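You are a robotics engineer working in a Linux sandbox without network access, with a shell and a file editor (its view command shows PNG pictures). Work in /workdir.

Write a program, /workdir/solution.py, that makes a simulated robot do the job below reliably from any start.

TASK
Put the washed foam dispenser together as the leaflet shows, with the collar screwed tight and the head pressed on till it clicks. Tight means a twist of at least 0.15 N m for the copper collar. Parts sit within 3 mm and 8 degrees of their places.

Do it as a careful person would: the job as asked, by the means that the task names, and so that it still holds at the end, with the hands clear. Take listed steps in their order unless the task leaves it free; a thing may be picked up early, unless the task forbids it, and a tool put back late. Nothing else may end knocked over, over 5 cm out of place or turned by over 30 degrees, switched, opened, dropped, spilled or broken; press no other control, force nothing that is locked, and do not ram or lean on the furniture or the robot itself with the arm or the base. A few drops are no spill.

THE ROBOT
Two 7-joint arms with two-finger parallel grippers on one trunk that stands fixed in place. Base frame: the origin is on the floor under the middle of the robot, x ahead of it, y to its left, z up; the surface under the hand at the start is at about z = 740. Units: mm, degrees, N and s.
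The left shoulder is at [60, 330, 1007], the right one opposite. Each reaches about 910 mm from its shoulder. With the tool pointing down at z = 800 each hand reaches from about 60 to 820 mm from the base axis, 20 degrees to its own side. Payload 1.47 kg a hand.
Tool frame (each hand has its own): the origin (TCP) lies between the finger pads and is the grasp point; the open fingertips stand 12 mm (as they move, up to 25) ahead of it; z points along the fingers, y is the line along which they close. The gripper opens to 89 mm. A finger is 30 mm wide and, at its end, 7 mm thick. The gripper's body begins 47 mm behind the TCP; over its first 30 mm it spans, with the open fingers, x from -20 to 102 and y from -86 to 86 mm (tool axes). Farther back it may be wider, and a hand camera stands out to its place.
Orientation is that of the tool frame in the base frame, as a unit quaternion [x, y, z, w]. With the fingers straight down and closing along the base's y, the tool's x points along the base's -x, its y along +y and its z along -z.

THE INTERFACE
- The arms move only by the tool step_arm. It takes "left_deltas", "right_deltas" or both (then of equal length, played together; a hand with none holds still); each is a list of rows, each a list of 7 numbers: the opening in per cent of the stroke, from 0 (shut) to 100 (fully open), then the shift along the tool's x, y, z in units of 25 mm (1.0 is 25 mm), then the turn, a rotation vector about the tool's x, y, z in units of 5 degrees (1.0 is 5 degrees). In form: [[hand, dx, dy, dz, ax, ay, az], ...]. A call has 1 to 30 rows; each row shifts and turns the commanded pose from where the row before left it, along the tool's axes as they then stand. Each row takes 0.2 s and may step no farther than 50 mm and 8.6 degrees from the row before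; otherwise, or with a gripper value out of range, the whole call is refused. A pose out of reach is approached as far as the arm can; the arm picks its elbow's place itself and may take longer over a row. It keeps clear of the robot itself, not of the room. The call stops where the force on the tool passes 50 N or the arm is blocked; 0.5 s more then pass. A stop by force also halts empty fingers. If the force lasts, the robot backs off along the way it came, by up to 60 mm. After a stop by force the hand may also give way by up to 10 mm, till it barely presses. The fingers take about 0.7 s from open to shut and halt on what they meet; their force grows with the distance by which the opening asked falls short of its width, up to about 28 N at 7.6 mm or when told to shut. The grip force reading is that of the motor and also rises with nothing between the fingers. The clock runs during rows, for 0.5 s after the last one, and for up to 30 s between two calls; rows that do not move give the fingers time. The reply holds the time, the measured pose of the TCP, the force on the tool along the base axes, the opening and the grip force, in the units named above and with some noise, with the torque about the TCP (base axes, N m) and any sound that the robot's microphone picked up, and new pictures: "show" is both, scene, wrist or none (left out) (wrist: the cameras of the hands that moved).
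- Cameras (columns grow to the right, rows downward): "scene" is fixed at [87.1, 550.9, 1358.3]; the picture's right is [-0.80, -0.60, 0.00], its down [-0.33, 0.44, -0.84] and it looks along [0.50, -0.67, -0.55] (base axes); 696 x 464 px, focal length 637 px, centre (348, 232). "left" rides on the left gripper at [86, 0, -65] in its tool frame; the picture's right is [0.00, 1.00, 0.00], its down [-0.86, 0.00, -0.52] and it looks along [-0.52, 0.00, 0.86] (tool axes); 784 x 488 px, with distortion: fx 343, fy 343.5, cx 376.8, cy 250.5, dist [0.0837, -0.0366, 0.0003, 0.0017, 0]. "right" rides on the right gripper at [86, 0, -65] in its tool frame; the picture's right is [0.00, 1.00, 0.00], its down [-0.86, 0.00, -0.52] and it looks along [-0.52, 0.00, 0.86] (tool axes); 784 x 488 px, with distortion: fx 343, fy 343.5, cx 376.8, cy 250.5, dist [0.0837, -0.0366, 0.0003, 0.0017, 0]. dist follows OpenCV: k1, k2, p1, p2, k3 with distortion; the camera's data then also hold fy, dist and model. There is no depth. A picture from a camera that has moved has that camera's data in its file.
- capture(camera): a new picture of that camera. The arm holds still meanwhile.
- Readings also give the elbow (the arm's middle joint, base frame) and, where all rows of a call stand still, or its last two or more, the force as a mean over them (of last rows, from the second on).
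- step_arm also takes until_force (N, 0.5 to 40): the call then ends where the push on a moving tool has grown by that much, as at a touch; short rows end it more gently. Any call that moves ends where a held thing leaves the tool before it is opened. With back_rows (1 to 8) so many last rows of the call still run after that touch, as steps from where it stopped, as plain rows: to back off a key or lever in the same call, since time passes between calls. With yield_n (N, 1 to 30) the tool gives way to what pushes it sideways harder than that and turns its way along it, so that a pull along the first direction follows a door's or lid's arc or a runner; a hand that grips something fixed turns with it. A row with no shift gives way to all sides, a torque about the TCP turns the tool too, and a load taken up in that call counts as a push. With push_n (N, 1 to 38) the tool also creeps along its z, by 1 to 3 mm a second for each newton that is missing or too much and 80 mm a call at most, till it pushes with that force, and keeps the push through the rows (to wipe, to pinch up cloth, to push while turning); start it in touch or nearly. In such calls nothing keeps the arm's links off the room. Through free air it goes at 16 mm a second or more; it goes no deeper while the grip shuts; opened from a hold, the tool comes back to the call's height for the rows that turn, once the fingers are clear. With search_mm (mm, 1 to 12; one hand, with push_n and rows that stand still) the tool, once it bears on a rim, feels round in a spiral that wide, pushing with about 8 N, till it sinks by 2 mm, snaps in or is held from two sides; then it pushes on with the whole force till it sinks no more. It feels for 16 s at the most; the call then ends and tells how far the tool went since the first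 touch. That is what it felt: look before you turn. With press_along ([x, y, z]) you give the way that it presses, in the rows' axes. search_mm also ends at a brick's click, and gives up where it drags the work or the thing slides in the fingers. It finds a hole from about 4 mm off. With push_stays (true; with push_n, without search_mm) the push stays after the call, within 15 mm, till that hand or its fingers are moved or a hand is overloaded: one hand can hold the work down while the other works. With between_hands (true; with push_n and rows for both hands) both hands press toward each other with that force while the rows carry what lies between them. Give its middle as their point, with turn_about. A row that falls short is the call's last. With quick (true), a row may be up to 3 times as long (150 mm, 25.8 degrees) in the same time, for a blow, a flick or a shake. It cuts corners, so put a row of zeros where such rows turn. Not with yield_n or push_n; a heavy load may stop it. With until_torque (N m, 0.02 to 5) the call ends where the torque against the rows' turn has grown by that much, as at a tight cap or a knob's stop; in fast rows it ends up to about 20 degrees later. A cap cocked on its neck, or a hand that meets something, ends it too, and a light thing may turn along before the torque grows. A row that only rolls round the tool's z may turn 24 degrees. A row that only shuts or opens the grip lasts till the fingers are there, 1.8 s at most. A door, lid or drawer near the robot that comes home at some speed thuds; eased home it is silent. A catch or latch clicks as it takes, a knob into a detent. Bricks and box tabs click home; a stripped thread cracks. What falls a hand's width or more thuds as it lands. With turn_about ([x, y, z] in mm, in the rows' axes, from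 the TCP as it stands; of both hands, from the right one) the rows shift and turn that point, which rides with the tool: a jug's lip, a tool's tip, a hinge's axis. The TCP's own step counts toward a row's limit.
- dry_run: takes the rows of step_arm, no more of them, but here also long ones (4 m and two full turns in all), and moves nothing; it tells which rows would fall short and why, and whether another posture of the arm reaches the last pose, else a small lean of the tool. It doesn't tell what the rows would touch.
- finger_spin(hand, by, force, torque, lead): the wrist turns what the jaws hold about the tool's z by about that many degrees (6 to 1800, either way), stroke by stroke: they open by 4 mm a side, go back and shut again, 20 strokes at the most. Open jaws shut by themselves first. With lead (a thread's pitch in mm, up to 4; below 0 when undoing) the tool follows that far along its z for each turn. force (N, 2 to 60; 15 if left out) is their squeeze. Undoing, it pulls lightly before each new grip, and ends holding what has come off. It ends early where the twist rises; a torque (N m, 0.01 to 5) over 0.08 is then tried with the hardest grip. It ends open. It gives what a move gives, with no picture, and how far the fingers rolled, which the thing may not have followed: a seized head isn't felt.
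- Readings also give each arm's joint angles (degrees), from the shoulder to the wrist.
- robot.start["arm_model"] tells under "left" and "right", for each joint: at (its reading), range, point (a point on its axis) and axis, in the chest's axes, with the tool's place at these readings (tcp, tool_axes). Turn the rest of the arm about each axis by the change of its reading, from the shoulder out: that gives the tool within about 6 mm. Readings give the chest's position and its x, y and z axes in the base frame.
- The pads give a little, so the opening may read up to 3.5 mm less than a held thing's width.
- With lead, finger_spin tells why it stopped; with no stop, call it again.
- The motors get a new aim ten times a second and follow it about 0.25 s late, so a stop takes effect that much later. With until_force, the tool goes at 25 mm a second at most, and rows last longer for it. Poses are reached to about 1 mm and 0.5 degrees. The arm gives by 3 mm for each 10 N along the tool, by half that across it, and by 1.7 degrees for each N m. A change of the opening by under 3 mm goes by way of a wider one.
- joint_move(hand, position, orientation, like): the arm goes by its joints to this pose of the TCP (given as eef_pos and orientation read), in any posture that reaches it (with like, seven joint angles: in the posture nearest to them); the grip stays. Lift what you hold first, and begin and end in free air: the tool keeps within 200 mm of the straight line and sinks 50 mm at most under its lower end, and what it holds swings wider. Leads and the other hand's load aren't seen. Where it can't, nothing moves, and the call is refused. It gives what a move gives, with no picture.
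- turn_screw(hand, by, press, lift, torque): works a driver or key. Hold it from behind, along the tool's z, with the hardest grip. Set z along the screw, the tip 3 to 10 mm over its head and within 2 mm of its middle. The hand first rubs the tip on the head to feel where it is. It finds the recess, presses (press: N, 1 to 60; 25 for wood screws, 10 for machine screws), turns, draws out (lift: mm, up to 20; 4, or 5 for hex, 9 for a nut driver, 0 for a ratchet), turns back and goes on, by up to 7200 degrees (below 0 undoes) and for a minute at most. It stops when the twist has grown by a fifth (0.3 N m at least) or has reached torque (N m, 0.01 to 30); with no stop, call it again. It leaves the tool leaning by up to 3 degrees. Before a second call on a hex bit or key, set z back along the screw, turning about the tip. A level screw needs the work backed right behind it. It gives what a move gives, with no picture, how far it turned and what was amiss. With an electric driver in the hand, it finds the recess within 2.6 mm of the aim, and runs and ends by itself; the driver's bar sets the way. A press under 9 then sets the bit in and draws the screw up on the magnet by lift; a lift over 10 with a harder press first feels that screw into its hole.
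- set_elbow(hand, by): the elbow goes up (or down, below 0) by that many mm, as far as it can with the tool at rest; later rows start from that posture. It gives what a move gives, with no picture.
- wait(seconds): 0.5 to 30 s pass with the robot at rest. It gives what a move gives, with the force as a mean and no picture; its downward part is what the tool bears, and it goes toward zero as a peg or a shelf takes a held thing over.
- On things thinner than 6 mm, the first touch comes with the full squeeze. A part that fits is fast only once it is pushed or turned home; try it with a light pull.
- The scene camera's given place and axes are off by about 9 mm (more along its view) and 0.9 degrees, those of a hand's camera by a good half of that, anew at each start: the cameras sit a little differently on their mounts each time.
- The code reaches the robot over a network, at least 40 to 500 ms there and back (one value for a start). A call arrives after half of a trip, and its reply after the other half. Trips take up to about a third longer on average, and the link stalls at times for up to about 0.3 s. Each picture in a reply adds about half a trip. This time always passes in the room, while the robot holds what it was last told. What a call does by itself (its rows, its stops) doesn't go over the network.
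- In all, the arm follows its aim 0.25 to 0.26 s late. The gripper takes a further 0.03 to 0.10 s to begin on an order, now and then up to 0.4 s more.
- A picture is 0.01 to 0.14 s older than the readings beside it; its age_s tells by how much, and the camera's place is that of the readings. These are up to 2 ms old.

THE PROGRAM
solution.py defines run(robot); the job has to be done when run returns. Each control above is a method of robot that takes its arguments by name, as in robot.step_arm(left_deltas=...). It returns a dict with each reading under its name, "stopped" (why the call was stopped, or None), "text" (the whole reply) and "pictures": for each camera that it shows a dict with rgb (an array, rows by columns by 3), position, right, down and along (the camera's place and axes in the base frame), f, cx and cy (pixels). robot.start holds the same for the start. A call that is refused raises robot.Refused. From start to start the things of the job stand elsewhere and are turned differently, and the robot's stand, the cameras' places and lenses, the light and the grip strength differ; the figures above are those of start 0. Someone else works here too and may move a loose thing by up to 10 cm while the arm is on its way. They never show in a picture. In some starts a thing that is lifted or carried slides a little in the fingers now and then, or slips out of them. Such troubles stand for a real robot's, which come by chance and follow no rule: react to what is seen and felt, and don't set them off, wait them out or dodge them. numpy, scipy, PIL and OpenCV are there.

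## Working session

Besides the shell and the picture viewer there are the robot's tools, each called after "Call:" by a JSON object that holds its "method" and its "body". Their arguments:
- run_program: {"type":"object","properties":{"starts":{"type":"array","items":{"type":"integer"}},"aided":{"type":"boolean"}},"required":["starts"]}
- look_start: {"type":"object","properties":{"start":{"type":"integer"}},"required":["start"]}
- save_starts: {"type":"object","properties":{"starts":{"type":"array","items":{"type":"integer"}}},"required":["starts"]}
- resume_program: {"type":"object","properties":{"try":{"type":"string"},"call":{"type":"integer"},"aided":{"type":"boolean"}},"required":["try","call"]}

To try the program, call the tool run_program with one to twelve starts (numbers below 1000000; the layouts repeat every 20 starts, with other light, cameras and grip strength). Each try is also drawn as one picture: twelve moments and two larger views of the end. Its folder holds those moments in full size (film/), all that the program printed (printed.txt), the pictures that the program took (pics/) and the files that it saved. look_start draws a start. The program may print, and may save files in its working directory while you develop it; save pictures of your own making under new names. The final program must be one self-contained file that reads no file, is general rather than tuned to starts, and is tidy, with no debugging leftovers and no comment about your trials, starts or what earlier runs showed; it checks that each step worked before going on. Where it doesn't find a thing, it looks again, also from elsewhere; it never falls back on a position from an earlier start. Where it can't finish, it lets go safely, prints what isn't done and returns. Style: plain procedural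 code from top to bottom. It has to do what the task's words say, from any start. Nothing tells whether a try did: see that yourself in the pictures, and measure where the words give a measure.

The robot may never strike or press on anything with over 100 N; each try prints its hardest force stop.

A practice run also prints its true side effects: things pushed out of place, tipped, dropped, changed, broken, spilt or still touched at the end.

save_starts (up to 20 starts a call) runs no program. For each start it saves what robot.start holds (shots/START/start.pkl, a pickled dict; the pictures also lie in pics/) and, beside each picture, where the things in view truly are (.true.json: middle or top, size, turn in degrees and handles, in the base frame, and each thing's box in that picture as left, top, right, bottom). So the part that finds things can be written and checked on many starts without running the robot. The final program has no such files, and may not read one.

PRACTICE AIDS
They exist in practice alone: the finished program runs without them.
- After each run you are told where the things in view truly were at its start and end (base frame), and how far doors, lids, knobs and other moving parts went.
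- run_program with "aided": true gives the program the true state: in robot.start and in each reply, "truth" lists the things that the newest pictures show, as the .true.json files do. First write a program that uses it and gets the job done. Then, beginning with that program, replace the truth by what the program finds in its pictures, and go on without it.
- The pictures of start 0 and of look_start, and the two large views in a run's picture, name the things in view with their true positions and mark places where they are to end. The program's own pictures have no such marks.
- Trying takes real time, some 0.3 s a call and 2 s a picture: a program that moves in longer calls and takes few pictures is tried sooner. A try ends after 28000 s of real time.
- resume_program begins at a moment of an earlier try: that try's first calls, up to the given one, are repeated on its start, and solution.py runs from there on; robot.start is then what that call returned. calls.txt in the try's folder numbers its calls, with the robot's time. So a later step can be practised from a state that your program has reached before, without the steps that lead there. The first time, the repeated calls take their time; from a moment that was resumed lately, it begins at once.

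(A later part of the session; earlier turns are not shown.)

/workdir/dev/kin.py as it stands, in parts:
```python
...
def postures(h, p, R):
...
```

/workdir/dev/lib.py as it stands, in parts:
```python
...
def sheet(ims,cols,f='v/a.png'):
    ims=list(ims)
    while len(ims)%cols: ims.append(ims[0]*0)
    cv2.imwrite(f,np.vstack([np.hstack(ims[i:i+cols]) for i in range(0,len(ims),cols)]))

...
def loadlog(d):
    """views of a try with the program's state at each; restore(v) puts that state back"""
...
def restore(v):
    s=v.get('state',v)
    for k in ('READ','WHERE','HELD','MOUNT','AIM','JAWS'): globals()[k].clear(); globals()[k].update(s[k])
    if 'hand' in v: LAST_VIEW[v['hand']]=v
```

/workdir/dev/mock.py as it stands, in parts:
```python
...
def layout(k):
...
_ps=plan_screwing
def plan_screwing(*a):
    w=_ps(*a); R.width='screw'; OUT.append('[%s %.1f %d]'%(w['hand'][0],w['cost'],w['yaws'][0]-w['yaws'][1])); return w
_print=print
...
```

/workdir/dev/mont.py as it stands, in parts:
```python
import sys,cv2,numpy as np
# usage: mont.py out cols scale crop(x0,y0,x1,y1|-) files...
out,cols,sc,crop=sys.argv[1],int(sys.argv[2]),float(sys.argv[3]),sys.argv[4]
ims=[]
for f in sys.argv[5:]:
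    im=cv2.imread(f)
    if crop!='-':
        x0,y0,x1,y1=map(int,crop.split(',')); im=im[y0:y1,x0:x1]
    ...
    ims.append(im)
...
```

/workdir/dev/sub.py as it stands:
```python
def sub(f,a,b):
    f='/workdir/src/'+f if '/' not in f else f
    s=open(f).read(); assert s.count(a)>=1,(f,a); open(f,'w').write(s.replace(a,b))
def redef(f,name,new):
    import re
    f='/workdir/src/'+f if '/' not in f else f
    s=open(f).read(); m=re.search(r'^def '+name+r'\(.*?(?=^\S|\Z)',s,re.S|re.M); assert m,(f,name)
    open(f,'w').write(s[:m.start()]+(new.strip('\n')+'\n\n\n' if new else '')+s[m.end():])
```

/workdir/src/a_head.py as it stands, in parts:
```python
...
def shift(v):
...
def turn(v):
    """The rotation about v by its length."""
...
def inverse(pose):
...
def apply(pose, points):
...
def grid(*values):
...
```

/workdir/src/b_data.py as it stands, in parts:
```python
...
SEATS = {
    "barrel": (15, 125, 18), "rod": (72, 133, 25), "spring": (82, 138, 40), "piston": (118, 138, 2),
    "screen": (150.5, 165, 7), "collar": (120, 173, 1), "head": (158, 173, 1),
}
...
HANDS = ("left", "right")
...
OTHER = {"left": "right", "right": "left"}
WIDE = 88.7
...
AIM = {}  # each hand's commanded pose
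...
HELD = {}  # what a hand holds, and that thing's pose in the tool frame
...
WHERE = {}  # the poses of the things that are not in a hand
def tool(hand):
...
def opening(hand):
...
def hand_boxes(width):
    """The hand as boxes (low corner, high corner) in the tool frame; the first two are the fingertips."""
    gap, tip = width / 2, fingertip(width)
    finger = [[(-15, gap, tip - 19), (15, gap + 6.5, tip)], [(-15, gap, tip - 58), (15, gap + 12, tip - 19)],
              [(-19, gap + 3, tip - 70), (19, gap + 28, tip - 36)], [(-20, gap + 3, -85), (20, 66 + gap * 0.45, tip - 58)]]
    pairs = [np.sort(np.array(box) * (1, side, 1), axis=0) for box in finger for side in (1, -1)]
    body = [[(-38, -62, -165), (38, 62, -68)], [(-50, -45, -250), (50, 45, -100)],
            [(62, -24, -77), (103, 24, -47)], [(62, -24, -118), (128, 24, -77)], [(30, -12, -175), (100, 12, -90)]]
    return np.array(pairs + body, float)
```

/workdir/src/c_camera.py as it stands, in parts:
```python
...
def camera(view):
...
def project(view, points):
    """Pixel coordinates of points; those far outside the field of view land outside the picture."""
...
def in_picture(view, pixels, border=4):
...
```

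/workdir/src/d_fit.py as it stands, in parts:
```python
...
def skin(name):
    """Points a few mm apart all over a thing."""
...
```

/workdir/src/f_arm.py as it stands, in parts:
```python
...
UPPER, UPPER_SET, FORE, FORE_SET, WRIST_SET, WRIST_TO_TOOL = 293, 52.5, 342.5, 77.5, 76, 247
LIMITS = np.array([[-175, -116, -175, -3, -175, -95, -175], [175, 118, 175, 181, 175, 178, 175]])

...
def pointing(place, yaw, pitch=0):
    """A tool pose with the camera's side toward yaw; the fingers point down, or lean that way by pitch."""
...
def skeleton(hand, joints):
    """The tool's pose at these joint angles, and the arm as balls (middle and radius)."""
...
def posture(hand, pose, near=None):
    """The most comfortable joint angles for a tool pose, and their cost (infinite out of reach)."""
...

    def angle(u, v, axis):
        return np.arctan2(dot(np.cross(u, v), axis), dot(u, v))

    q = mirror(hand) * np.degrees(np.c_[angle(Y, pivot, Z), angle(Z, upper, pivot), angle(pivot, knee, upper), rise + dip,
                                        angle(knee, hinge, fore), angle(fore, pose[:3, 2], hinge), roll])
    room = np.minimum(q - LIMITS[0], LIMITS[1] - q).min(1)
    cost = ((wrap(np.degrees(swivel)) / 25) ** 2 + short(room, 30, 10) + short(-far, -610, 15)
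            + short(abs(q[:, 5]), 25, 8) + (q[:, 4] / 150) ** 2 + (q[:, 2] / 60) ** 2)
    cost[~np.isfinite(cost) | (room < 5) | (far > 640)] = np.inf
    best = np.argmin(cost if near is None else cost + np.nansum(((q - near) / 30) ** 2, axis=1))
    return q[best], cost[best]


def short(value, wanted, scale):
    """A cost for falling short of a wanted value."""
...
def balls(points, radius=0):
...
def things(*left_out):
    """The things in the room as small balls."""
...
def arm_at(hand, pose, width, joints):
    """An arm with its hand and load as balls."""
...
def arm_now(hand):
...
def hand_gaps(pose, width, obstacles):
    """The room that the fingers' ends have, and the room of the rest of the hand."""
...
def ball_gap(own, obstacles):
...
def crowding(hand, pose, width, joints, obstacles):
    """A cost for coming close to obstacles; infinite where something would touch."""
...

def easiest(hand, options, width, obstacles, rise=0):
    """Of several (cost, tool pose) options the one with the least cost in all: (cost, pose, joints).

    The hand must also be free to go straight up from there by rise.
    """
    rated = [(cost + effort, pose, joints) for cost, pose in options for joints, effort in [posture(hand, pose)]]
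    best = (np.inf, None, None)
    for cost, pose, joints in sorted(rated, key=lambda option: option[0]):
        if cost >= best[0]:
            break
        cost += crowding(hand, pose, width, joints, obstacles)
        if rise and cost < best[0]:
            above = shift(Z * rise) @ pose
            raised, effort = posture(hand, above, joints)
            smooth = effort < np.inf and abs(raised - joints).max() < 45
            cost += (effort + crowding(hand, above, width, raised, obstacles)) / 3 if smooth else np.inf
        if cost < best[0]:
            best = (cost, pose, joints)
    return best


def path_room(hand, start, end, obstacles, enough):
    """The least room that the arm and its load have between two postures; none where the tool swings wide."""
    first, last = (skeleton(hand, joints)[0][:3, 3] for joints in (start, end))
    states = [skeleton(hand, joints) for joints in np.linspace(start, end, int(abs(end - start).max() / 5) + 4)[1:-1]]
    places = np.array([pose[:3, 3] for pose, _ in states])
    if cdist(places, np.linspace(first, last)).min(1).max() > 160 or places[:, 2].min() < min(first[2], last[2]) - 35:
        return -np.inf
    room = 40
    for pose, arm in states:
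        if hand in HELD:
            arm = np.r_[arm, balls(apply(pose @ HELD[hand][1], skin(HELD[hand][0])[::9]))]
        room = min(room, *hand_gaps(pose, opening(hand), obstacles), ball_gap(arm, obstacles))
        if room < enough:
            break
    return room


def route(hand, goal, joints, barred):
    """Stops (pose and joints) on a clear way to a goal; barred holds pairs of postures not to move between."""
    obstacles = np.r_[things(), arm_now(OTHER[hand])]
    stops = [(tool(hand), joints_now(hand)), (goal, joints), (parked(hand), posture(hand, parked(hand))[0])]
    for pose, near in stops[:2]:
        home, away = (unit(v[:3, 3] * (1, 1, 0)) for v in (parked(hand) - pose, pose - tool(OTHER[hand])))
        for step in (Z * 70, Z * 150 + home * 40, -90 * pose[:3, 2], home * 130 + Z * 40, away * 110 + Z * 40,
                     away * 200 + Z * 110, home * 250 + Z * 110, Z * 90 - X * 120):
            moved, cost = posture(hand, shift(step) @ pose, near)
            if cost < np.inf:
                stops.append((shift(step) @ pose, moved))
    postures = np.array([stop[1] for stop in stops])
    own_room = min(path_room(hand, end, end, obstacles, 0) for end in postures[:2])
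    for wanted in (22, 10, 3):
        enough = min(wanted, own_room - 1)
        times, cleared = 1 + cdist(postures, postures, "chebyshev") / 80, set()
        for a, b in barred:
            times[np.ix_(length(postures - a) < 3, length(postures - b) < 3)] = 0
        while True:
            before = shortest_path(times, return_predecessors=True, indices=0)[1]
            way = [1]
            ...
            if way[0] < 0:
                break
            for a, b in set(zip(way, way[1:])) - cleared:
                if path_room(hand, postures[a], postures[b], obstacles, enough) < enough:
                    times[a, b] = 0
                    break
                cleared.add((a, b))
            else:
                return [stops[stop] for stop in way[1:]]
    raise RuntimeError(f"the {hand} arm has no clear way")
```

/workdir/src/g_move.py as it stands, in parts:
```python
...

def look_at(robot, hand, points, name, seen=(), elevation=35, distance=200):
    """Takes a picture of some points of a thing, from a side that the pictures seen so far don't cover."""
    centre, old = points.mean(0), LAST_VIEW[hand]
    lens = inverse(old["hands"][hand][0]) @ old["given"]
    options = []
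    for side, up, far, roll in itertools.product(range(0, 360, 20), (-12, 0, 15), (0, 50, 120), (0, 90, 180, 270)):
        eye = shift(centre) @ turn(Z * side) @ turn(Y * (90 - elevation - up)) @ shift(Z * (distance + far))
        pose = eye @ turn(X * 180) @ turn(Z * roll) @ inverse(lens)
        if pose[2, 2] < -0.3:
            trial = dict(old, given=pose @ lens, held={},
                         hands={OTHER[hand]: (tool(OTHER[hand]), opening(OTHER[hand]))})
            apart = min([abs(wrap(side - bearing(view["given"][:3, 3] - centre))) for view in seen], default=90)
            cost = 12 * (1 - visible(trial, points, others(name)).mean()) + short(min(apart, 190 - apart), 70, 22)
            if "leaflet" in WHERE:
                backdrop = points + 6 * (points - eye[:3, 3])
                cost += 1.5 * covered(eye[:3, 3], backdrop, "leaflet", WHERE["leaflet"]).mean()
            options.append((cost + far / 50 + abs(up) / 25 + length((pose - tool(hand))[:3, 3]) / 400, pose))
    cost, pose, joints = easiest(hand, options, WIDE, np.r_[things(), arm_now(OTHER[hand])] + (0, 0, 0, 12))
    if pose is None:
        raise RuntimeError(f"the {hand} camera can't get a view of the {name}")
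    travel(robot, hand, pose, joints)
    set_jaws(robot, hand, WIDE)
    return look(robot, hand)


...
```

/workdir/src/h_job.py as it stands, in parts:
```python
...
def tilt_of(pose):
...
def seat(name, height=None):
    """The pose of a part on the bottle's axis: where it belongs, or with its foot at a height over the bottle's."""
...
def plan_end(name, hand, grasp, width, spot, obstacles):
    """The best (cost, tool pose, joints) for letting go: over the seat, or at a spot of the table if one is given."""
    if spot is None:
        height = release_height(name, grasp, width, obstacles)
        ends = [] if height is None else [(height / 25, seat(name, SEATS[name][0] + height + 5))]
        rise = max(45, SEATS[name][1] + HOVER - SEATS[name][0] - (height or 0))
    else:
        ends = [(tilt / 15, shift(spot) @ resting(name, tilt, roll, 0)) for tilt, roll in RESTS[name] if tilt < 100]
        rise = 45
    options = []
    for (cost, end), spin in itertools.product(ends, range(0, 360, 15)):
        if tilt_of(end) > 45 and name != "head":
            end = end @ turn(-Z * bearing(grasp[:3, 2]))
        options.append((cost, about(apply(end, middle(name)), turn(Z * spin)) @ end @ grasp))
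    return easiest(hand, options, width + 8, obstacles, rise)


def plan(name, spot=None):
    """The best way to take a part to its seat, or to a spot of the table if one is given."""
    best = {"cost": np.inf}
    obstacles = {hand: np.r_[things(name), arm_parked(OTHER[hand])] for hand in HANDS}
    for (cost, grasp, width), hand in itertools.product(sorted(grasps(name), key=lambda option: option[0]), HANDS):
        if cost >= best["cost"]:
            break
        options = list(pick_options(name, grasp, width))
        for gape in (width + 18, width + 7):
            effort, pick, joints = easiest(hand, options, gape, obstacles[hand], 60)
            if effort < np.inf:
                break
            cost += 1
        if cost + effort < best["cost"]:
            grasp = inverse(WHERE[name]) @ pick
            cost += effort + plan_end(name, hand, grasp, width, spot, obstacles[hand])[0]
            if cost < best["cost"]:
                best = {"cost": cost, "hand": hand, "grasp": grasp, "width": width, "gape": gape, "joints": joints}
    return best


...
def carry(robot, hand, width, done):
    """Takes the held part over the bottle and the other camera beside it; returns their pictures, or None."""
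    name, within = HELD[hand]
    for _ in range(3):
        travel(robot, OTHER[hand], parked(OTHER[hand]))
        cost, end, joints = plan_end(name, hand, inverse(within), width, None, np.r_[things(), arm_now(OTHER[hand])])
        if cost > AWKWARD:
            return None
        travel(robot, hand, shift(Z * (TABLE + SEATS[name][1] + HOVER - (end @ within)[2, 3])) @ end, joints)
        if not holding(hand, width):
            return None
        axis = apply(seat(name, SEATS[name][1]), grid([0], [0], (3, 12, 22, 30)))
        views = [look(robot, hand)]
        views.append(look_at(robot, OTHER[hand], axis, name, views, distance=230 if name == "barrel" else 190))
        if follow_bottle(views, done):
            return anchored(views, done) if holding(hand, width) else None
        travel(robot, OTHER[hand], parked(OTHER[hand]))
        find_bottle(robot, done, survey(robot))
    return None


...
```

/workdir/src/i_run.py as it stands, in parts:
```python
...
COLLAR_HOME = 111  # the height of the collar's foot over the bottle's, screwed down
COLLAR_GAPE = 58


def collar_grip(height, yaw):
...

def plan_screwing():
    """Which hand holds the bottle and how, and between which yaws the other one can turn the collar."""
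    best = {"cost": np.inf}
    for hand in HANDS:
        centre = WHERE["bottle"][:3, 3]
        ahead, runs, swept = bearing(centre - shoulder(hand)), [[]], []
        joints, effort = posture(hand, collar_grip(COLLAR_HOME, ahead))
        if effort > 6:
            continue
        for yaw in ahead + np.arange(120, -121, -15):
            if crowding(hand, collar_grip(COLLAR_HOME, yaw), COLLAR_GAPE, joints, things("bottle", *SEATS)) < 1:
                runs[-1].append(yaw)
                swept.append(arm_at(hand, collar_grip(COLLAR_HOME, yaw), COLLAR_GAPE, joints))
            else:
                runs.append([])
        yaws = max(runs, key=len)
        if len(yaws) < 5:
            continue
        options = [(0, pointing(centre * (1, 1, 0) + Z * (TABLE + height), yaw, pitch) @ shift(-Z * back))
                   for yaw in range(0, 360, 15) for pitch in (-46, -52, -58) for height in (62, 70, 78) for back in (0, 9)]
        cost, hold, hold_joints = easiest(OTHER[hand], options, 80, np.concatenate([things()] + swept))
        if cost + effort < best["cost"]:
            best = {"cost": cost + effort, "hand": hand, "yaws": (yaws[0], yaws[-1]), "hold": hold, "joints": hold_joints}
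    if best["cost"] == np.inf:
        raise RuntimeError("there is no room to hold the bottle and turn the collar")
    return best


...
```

```bash
cd /workdir && export OMP_NUM_THREADS=1 OPENBLAS_NUM_THREADS=1 && python3 - <<'E'
exec(open('/workdir/dev/sub.py').read())
sub('f_arm.py',"LIMITS = np.array([[-175, -116, -175, -3, -175, -95, -175], [175, 118, 175, 181, 175, 178, 175]])",
"# The joints' ranges; the wrist is only ever bent one way, which keeps it over the tool.\nLIMITS = np.array([[-175, -116, -175, -3, -175, 8, -175], [175, 118, 175, 181, 175, 178, 175]])")
sub('f_arm.py',"            + short(abs(q[:, 5]), 25, 8) + (q[:, 4] / 150) ** 2","            + (q[:, 4] / 120) ** 2")
redef('f_arm.py','path_room','''
def path_room(hand, start, end, obstacles, enough):
    """The least room that the arm and its load have between two postures."""
    room = 40
    for joints in np.linspace(start, end, int(abs(end - start).max() / 4) + 4)[1:-1]:
        pose, arm = skeleton(hand, joints)
        if hand in HELD:
            arm = np.r_[arm, balls(apply(pose @ HELD[hand][1], skin(HELD[hand][0])[::9]))]
        room = min(room, *hand_gaps(pose, opening(hand), obstacles), ball_gap(arm, obstacles))
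        if room < enough:
            break
    return room


def legs(hand, start, end):
    """The stops (pose and joints) that cut a move into legs in which the tool doesn't swing wide."""
    line = np.linspace(start[0][:3, 3], end[0][:3, 3])
    places = np.array([skeleton(hand, joints)[0][:3, 3] for joints in np.linspace(start[1], end[1], 12)])
    if cdist(places, line).min(1).max() < 150 and places[:, 2].min() > line[:, 2].min() - 30:
        return [end]
    halfway = (start[1] + end[1]) / 2
    stop = (skeleton(hand, halfway)[0], halfway)
    return legs(hand, start, stop) + legs(hand, stop, end)
''')
sub('f_arm.py',"return [stops[stop] for stop in way[1:]]","return [stop for a, b in zip(way, way[1:]) for stop in legs(hand, stops[a], stops[b])]")
sub('f_arm.py',"""    postures = np.array([stop[1] for stop in stops])
    own""","""    postures = np.array([stop[1] for stop in stops])
    own""")
sub('g_move.py',"def look_at(robot, hand, points, name, seen=(), elevation=35, distance=200):","def look_at(robot, hand, points, name, seen=(), elevation=35, distance=200, keep_off=()):")
sub('g_move.py',"np.r_[things(), arm_now(OTHER[hand])] + (0, 0, 0, 12))","np.vstack([things(), arm_now(OTHER[hand]), *keep_off]) + (0, 0, 0, 12))")
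sub('h_job.py',"""        views.append(look_at(robot, OTHER[hand], axis, name, views, distance=230 if name == "barrel" else 190))""",
"""        way_down = [arm_at(hand, pose, 58, posture(hand, pose, joints)[0])
                    for pose in np.linspace(shift(Z * 25) @ AIM[hand], shift(-Z * 10) @ end, 5)]
        views.append(look_at(robot, OTHER[hand], axis, name, views, 35, 230 if name == "barrel" else 190, way_down))""")
E
(timeout 550 python3 dev/mock.py 0 1 2 3 4 5 6 7 8 9 > /tmp/m0 & timeout 550 python3 dev/mock.py 10 11 12 13 14 15 16 17 18 19 > /tmp/m1; wait; cat /tmp/m0 /tmp/m1 | cut -c1-300)
```

```text
0 ba3r-55 ro0l0 sp1r0 pi0l0 sc0r0 co0l0 FAIL RuntimeError('there is no room to hold the bottle and turn the collar') [('screw_collar', 54), ('plan_screwing', 59), ('plan_screwing', 37)] jm 48 t 30
1 ba2l-55 ro0l0 sp1l0 pi0l0 sc0l0 co0l0 FAIL RuntimeError('there is no room to hold the bottle and turn the collar') [('screw_collar', 54), ('plan_screwing', 59), ('plan_screwing', 37)] jm 57 t 33
2 ba3r-45 ro0l0 sp1r0 pi0r0 sc0r0 co0r0 FAIL RuntimeError('there is no room to hold the bottle and turn the collar') [('screw_collar', 54), ('plan_screwing', 59), ('plan_screwing', 37)] jm 50 t 35 reach:lift/let_go reach:lift/pick_up reach:pick_up/pick_up
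3 ba3r-45 ro0l0 sp1r0 pi0r0 sc1r-20 co0l0 FAIL RuntimeError('there is no room to hold the bottle and turn the collar') [('screw_collar', 54), ('plan_screwing', 59), ('plan_screwing', 37)] jm 53 t 31
4 ba3r-35 ro0l0 sp2l-20 pi0l0 sc0l0 co0l0 FAIL RuntimeError('there is no room to hold the bottle and turn the collar') [('screw_collar', 54), ('plan_screwing', 59), ('plan_screwing', 37)] jm 48 t 24
5 ba3l-45 ro0l0 sp1l0 pi0l0 sc10r90 co0l0 FAIL RuntimeError('there is no room to hold the bottle and turn the collar') [('screw_collar', 54), ('plan_screwing', 59), ('plan_screwing', 37)] jm 53 t 23
6 ba3r-55 ro0l0 sp1l0 pi0r0 sc0r0 co0r0 FAIL RuntimeError('there is no room to hold the bottle and turn the collar') [('screw_collar', 54), ('plan_screwing', 59), ('plan_screwing', 37)] jm 44 t 33
7 ba3r-55 ro0l0 sp2l0 pi0l0 sc0l0 co0l-20 FAIL RuntimeError('there is no room to hold the bottle and turn the collar') [('screw_collar', 54), ('plan_screwing', 59), ('plan_screwing', 37)] jm 50 t 36 reach:lift/pick_up
8 ba3r-45 ro0l0 sp2l0 pi0l0 sc1l-20 co0l-20 FAIL RuntimeError('there is no room to hold the bottle and turn the collar') [('screw_collar', 54), ('plan_screwing', 59), ('plan_screwing', 37)] jm 50 t 35
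9 ba2l-55 ro1l0 sp2l0 pi0l0 sc1l-20 co0l-20 FAIL RuntimeError('there is no room to hold the bottle and turn the collar') [('screw_collar', 54), ('plan_screwing', 59), ('plan_screwing', 37)] jm 55 t 26 reach:insert/bring reach:lift/let_go
10 ba3l55 ro0l0 sp2l0 pi0l-20 sc0l0 co0l-20 FAIL RuntimeError('there is no room to hold the bottle and turn the collar') [('screw_collar', 54), ('plan_screwing', 59), ('plan_screwing', 37)] jm 56 t 26 reach:lift/pick_up
11 ba3r-45 ro0l0 sp1l0 pi0r-20 sc1r-20 co0r-20 FAIL RuntimeError('there is no room to hold the bottle and turn the collar') [('screw_collar', 54), ('plan_screwing', 59), ('plan_screwing', 37)] jm 45 t 27
12 ba2l-45 ro0l0 sp1l0 pi0l0 sc0l0 co0l0 FAIL RuntimeError('there is no room to hold the bottle and turn the collar') [('screw_collar', 54), ('plan_screwing', 59), ('plan_screwing', 37)] jm 55 t 31
13 ba3r-45 ro1r-20 sp2l-20 pi0l0 sc1r20 co0l-20 FAIL RuntimeError('there is no room to hold the bottle and turn the collar') [('screw_collar', 54), ('plan_screwing', 59), ('plan_screwing', 37)] jm 48 t 37
14 ba3r-35 ro1l-20 sp1l0 pi0l0 sc0l0 co0l0 FAIL RuntimeError('there is no room to hold the bottle and turn the collar') [('screw_collar', 54), ('plan_screwing', 59), ('plan_screwing', 37)] jm 54 t 22
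15 ba2l-55 ro0l0 sp1l0 pi0l0 sc7l-35 co0l0 FAIL RuntimeError('there is no room to hold the bottle and turn the collar') [('screw_collar', 54), ('plan_screwing', 59), ('plan_screwing', 37)] jm 56 t 22
16 ba3r-45 ro0r0 sp1r0 pi0l0 sc0l0 co0l0 FAIL RuntimeError('there is no room to hold the bottle and turn the collar') [('screw_collar', 54), ('plan_screwing', 59), ('plan_screwing', 37)] jm 42 t 32
17 ba3l-45 ro0r0 sp1r0 pi0r0 sc1l-20 co0l-20 FAIL RuntimeError('there is no room to hold the bottle and turn the collar') [('screw_collar', 54), ('plan_screwing', 59), ('plan_screwing', 37)] jm 54 t 33 reach:insert/bring
18 ba4r55 ro0l0 sp2l0 pi0l0 sc0l0 co0l0 FAIL RuntimeError('there is no room to hold the bottle and turn the collar') [('screw_collar', 54), ('plan_screwing', 59), ('plan_screwing', 37)] jm 53 t 24
19 ba3r-45 ro0l0 sp1l0 pi0l0 sc0l0 co0l-20 FAIL RuntimeError('there is no room to hold the bottle and turn the collar') [('screw_collar', 54), ('plan_screwing', 59), ('plan_screwing', 37)] jm 52 t 26
```

```bash
cd /workdir && export OMP_NUM_THREADS=1 OPENBLAS_NUM_THREADS=1 && cat > dev/t.py <<'E'
exec(open('/workdir/dev/lib.py').read())
np.set_printoptions(precision=0)
WHERE['bottle']=shift([500,200,740])
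for n in ('barrel','piston','screen'): WHERE[n]=seat(n)
WHERE['collar']=seat('collar',111)
j=posture('left',collar_grip(111,0))[0]
swept=np.concatenate([arm_at('left',collar_grip(111,y),COLLAR_GAPE,j)[:-11] for y in range(0,360,10)])
print(collar_grip(111,0)[:3,3])
for pitch in (-40,-46,-52,-58,-64,60,66,72,78,84,90):
    o=[]
    for height in (38,46,54,62,70,78,86):
        for back in (0,10):
            p=pointing((500,200,740+height),0,pitch)@shift(-Z*back)
            a=min(hand_gaps(p,80,things()[:1])); b=min(hand_gaps(shift(Z*500)@p,80,swept+(0,0,500,0))); c=hand_gaps(shift(Z*500)@p,80,things()+(0,0,500,0))[1]
            if min(a,b,c)>-6: o.append('h%d b%d:%d/%d/%d'%(height,back,a,b,c))
    print(pitch,*o,sep='  ')
E
python3 dev/t.py
```

```text
[500. 200. 883.]
-40
-46
-52  h46 b10:-1/-1/14
-58  h62 b0:-5/0/13  h62 b10:0/2/16  h70 b0:2/-4/14  h70 b10:7/-4/17
-64  h78 b0:-3/1/15  h78 b10:1/4/20  h86 b0:4/-2/17  h86 b10:9/-2/22
60
66
72
78
84  h38 b0:-1/-5/13  h38 b10:0/2/21  h46 b10:7/-3/21
90  h46 b0:-4/3/17  h46 b10:-4/8/22  h54 b0:4/-2/17  h54 b10:4/0/22  h62 b10:12/-3/22
```

```bash
cd /workdir && export OMP_NUM_THREADS=1 OPENBLAS_NUM_THREADS=1 && cat > dev/t.py <<'E'
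exec(open('/workdir/dev/lib.py').read())
np.set_printoptions(precision=0)
for d in sorted(glob.glob('runs/012*')):
    V,L=loadlog(d)
    for i,v in enumerate(V):
        if 'state' not in v: continue
        restore(v); o=OTHER[v['hand']]; P,w=v['hands'][o]
        pts=apply(P,[[0,0,-100],[100,0,-70],[0,0,-170],[0,0,0]])
        n=in_picture(v,project(v,pts))
        if n.sum()>=3: print(d,i,n*1,apply(inverse(P),camera(v)[:3,3]),w)
E
python3 dev/t.py; ls runs/009_start22 runs/009_start22/film
```

```text
runs/012_start22 23 [1 1 0 1] [-39. 212.  -8.] 55.5
runs/012_start22 31 [1 1 0 1] [ -27. -170.  -33.] 8.1
runs/012_start22 36 [1 1 0 1] [ 57. 205. -37.] 11.8
runs/012_start22 38 [1 1 0 1] [ 63. 206. -51.] 11.8
runs/012_start22 40 [1 1 0 1] [ 59. 205. -37.] 55.2
runs/012_start4 25 [1 1 0 1] [-65. 213. -28.] 38.6
runs/009_start22:
calls.txt
film
film.png
pics
printed.txt
solution.py

runs/009_start22/film:
00_163s.png
01_173s.png
02_183s.png
03_189s.png
04_201s.png
05_212s.png
06_242s.png
07_257s.png
08_275s.png
09_290s.png
10_300s.png
11_304s.png
```

```bash
cd /workdir && export OMP_NUM_THREADS=1 OPENBLAS_NUM_THREADS=1 && cat >> dev/lib.py <<'E'

def drawhand(v,P,w,im=None):
    im=v['rgb'][...,::-1].copy() if im is None else im
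    for b in hand_boxes(w):
        c=grid(*b.T)
        for i in range(8):
            for k in (1,2,4):
                if not i&k:
                    q=project(v,apply(P,np.linspace(c[i],c[i|k],8))); cv2.polylines(im,[np.int32(q*16)],False,(0,255,0),1,cv2.LINE_AA,4)
    return im
E
cat > dev/t.py <<'E'
exec(open('/workdir/dev/lib.py').read())
V,L=loadlog('runs/012_start22'); ims=[]
for i in (23,40):
    v=V[i]; restore(v); P,w=v['hands'][OTHER[v['hand']]]
    g=np.uint8(255*(v['rgb'][...,::-1]/255)**.6)
    ims+=[g.copy(),drawhand(v,P,w,g.copy())]
sheet(ims,2)
E
python3 dev/t.py
```

```text
(no output)
```

View /workdir/v/a.png

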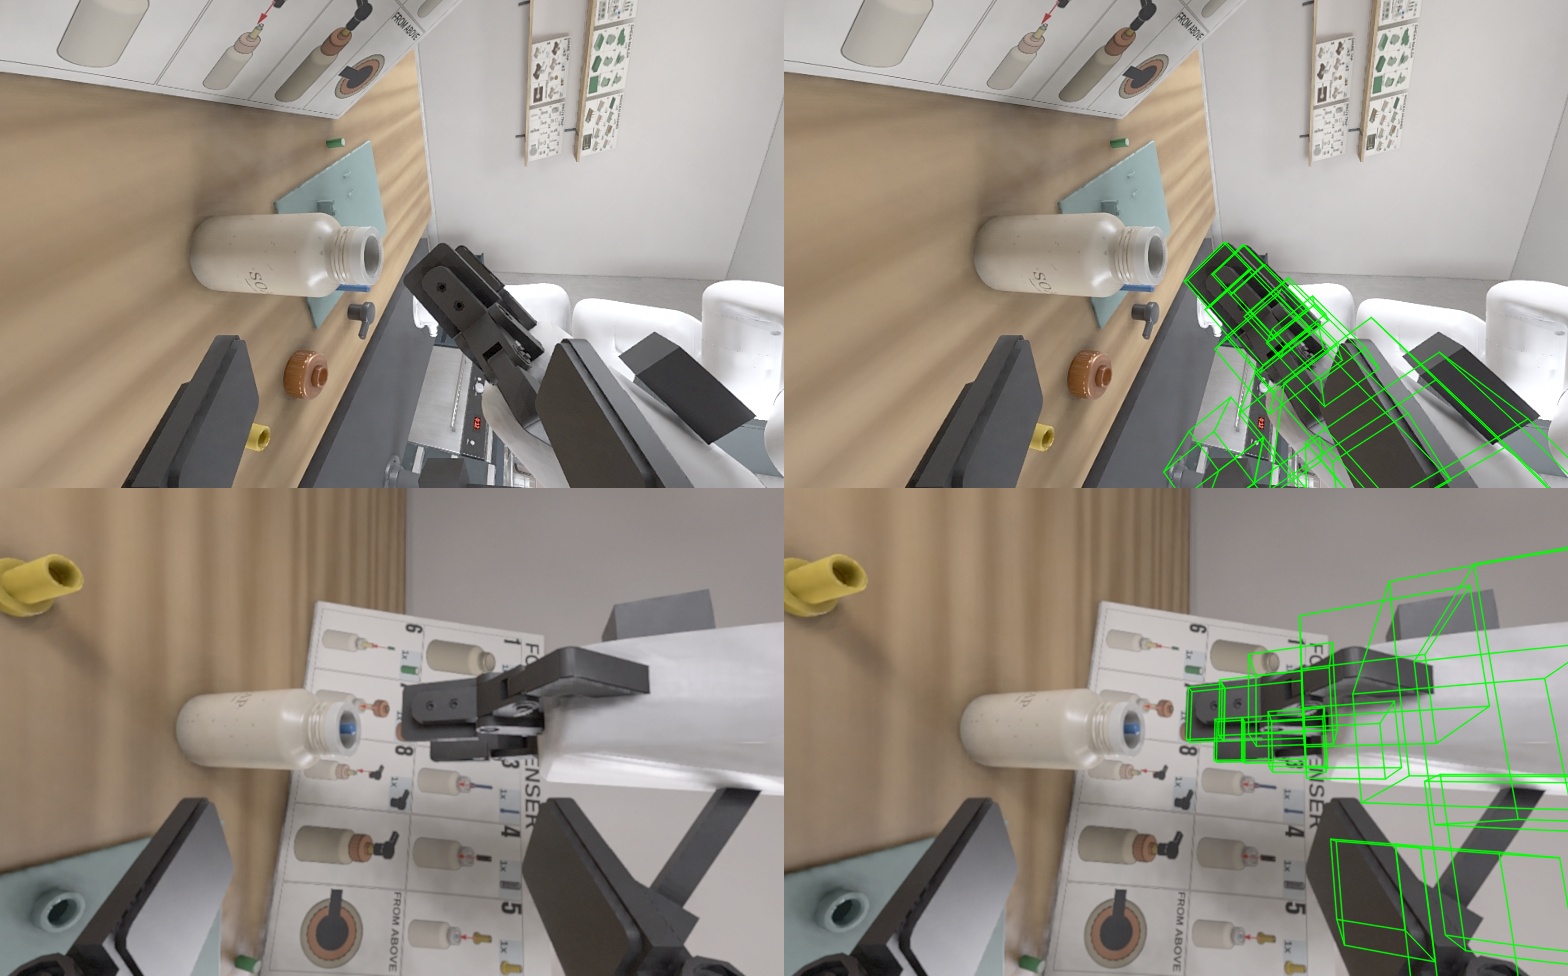

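```bash
cd /workdir && export OMP_NUM_THREADS=1 OPENBLAS_NUM_THREADS=1 && cat > dev/t.py <<'E'
exec(open('/workdir/dev/lib.py').read())
np.set_printoptions(precision=0)
V,L=loadlog('runs/012_start22')
for i,px in ((23,[(657,332),(620,356),(697,358),(636,371),(754,416),(710,443)]),(40,[(614,117),(603,152),(710,102),(716,138),(547,292),(560,225),(783,295),(783,135)])):
    v=V[i]; restore(v); P,w=v['hands'][OTHER[v['hand']]]; C=inverse(P)@camera(v)
    f=cv2.undistortPoints(np.float32(px)[:,None],v['lens'],v['dist'])[:,0]; r=np.c_[f,np.ones(len(f))]@C[:3,:3].T
    print(i,v['hand'])
    for y in (-20,0,20,40): print(y,*(C[:3,3]+r*((y-C[1,3])/r[:,1:2]))[:,::2])
ims=[]
for d,i in (('22',31),('4',25)):
    V,L=loadlog('runs/012_start'+d); v=V[i]; restore(v); P,w=v['hands'][OTHER[v['hand']]]; print(v['hand'])
    ims.append(drawhand(v,P,w,np.uint8(255*(v['rgb'][...,::-1]/255)**.6)))
sheet(ims,2)
E
python3 dev/t.py; python3 dev/mont.py v/b.png 2 1 - runs/009_start22/film/05* runs/009_start22/film/08*
```

```text
23 left
-20 [-57. -84.] [-35. -84.] [ -60. -104.] [-35. -94.] [ -58. -137.] [ -35. -137.]
0 [-55. -78.] [-35. -77.] [-59. -95.] [-35. -86.] [ -57. -126.] [ -35. -126.]
20 [-54. -71.] [-36. -71.] [-57. -87.] [-36. -79.] [ -55. -115.] [ -35. -115.]
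40 [-52. -65.] [-36. -64.] [-55. -79.] [-36. -72.] [ -53. -104.] [ -36. -104.]
40 right
-20 [-76. -89.] [-54. -82.] [ -76. -132.] [ -54. -132.] [ 29. -49.] [-11. -58.] [  29. -145.] [ -51. -158.]
0 [-64. -84.] [-44. -78.] [ -64. -124.] [ -44. -124.] [ 32. -48.] [ -5. -56.] [  32. -136.] [ -41. -147.]
20 [-52. -80.] [-34. -74.] [ -52. -115.] [ -34. -115.] [ 34. -47.] [  1. -54.] [  35. -126.] [ -32. -136.]
40 [-40. -75.] [-24. -70.] [ -40. -107.] [ -24. -107.] [ 37. -46.] [  8. -53.] [  37. -116.] [ -22. -126.]
left
left
```

View /workdir/v/a.png

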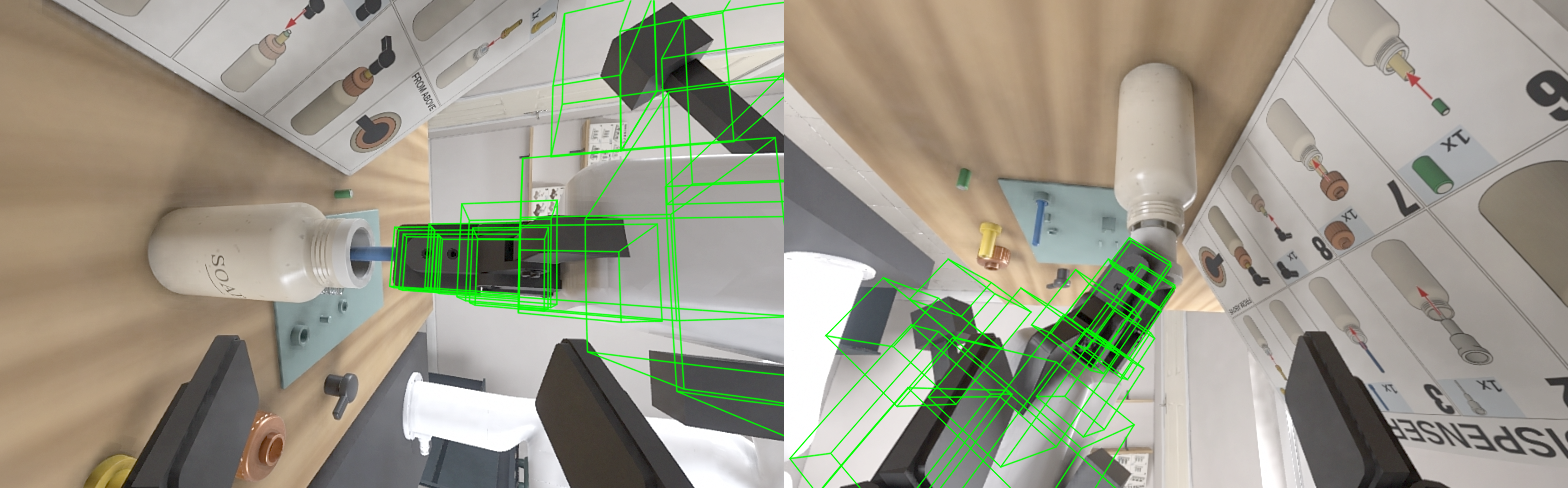

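View /workdir/v/b.png

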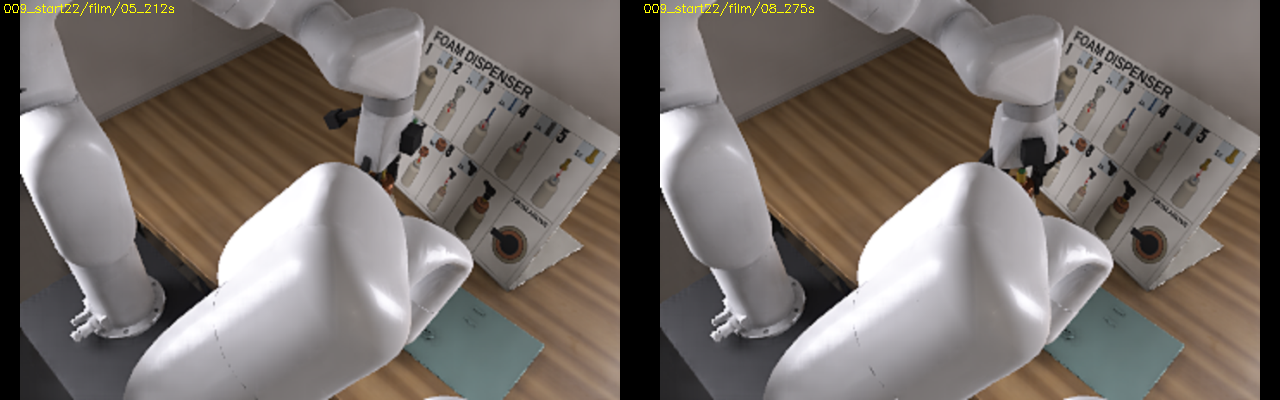

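```bash
cd /workdir && export OMP_NUM_THREADS=1 OPENBLAS_NUM_THREADS=1 && python3 - <<'E'
exec(open('/workdir/dev/sub.py').read())
sub('b_data.py',"""    body = [[(-38, -62, -165), (38, 62, -68)], [(-50, -45, -250), (50, 45, -100)],
""","""    body = [[(-20, -33, -77), (36, 33, -47)], [(-35, -62, -150), (38, 62, -70)],
            [(-56, -19, -122), (-35, 19, -77)], [(-48, -45, -250), (48, 45, -145)],
""")
redef('i_run.py','plan_screwing','''
def plan_screwing():
    """Which hand holds the bottle and how, and about which yaw the other one turns the collar."""
    best, centre = {"cost": np.inf}, WHERE["bottle"][:3, 3]
    room, around = things(), things("bottle", *list(SEATS)[:-1])
    for hand, side in itertools.product(HANDS, range(0, 360, 12)):
        grips = [collar_grip(COLLAR_HOME, side + 180 + part * STROKE) for part in (0, 0.5, -0.5)]
        joints, cost = posture(hand, grips[0])
        cost += short(-abs(joints[6]) - STROKE / 2, -150, 4) + posture(hand, shift(Z * 75) @ grips[0], joints)[1] / 3
        cost += cost < best["cost"] and max(crowding(hand, grip, COLLAR_GAPE, joints, around) for grip in grips)
        if cost < best["cost"]:
            holds = [(0, pointing(seat("collar", height)[:3, 3], side, -pitch) @ shift(-Z * 13))
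                     for pitch, height in ((60, 76), (66, 86), (72, 92))]
            swept = [arm_at(hand, grip, COLLAR_GAPE, joints) for grip in grips]
            effort, hold, hold_joints = easiest(OTHER[hand], holds, WIDE, np.vstack([room, *swept]), hold_approach(side))
            if cost + effort < best["cost"]:
                best = {"cost": cost + effort, "hand": hand, "side": side, "joints": joints, "hold": hold, "hold_joints": hold_joints}
    if best["cost"] == np.inf:
        raise RuntimeError("there is no room to hold the bottle and turn the collar")
    return best
''')
sub('i_run.py','''def plan_screwing():''','''def hold_approach(side):
    """From where, against its place on the bottle, the holding hand comes in."""
    return apply(turn(Z * side), [50, 0, 25])


def plan_screwing():''')
sub('i_run.py',"COLLAR_GAPE = 58\n","COLLAR_GAPE = 56\nSTROKE = 96  # the turn that keeps the fingers well clear of the hand that holds the bottle\n")
sub('f_arm.py',"def easiest(hand, options, width, obstacles, rise=0):","def easiest(hand, options, width, obstacles, retreat=None):")
sub('f_arm.py',"The hand must also be free to go straight up from there by rise.","The hand must also be free to shift from there by retreat.")
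sub('f_arm.py',"""        if rise and cost < best[0]:
            above = shift(Z * rise) @ pose""","""        if retreat is not None and cost < best[0]:
            above = shift(retreat) @ pose""")
sub('h_job.py',"width + 8, obstacles, rise)","width + 8, obstacles, Z * rise)")
sub('h_job.py',"obstacles[hand], 60)","obstacles[hand], Z * 60)")
sub('/workdir/dev/mock.py',"'[%s %.1f %d]'%(w['hand'][0],w['cost'],w['yaws'][0]-w['yaws'][1])","'[%s %.1f]'%(w['hand'][0],w['cost'])")
E
cat > dev/t.py <<'E'
import sys; A=sys.argv[1:]; sys.argv=sys.argv[:1]
exec(open('/workdir/dev/mock.py').read())
np.set_printoptions(precision=0)
for k in map(int,A):
    W=layout(k); WHERE.clear(); WHERE.update(W); t=time.time()
    for n in list(SEATS)[:-1]: WHERE[n]=seat(n)
    try: w=_ps(); _print(k,WHERE['bottle'][:2,3],w['hand'],'%.1f'%w['cost'],w['side'],round(tilt_of(w['hold'])-180),w['hold_joints'],w['joints'][6].round(),round(time.time()-t,1))
    except RuntimeError: _print(k,WHERE['bottle'][:2,3],'none')
E
python3 dev/t.py $(seq 0 9) > /tmp/m0 & python3 dev/t.py $(seq 10 19) > /tmp/m1; wait; cat /tmp/m0 /tmp/m1
```

```text
0 [564.  68.] left 3.7 144 -66 [ 60.  50.  -3.  83. -67.  76. -49.] -9.0 1.5
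1 [442. 206.] left 4.1 180 -66 [ 79.  41. -10.  99. -83.  55. -45.] 18.0 1.6
2 [467. 134.] left 3.7 144 -66 [ 71.  54.  -1.  76. -61.  86. -48.] -10.0 1.6
3 [493.  93.] left 3.7 144 -66 [ 68.  48.  -3.  86. -63.  80. -46.] -7.0 1.6
4 [576. 153.] left 3.8 156 -66 [ 63.  57.  -4.  71. -71.  70. -56.] -5.0 0.8
5 [486. 260.] left 4.2 168 -66 [ 73.  61.  -3.  65. -71.  69. -59.] -3.0 0.7
6 [413. 168.] left 4.1 180 -66 [ 87.  36. -16. 110. -83.  53. -40.] 25.0 1.5
7 [518. 191.] left 4.8 204 -66 [  53.   36.    2.  106. -128.   37.  -33.] 41.0 0.7
8 [508. 193.] left 3.7 156 -66 [ 68.  59.   1.  68. -70.  78. -55.] -7.0 0.6
9 [509. 377.] left 4.5 204 -66 [  60.   65.    7.   59. -100.   39.  -66.] 18.0 0.6
10 [555. 315.] left 4.1 276 -66 [38. 64.  9. 61. 80. 43. 65.] 98.0 0.8
11 [561. 162.] left 3.8 156 -66 [ 65.  57.  -5.  71. -69.  70. -56.] -5.0 0.8
12 [382. 273.] left 4.4 204 -66 [  73.   38.   -0.  104. -108.   46.  -40.] 34.0 1.4
13 [504. 172.] left 3.8 156 -66 [ 68.  54.  -1.  76. -70.  76. -52.] -4.0 1.6
14 [469. 249.] left 4.1 180 -66 [ 68.  49.   3.  86. -87.  61. -51.] 11.0 0.7
15 [380. 300.] left 4.4 204 -66 [  77.   42.   -4.   98. -103.   44.  -43.] 29.0 0.6
16 [409. 132.] left 3.9 168 -66 [ 80.  36.  -7. 108. -75.  66. -40.] 18.0 1.6
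17 [302. 241.] left 6.1 192 -66 [ 96.  37. -14. 108. -83.  55. -41.] 32.0 1.2
18 [630. 211.] left 4.2 180 -66 [ 62.  58. -14.  72. -82.  41. -59.] 12.0 0.8
19 [604. 181.] left 3.9 168 -66 [ 57.  56.   0.  73. -83.  60. -57.] 3.0 0.8
```

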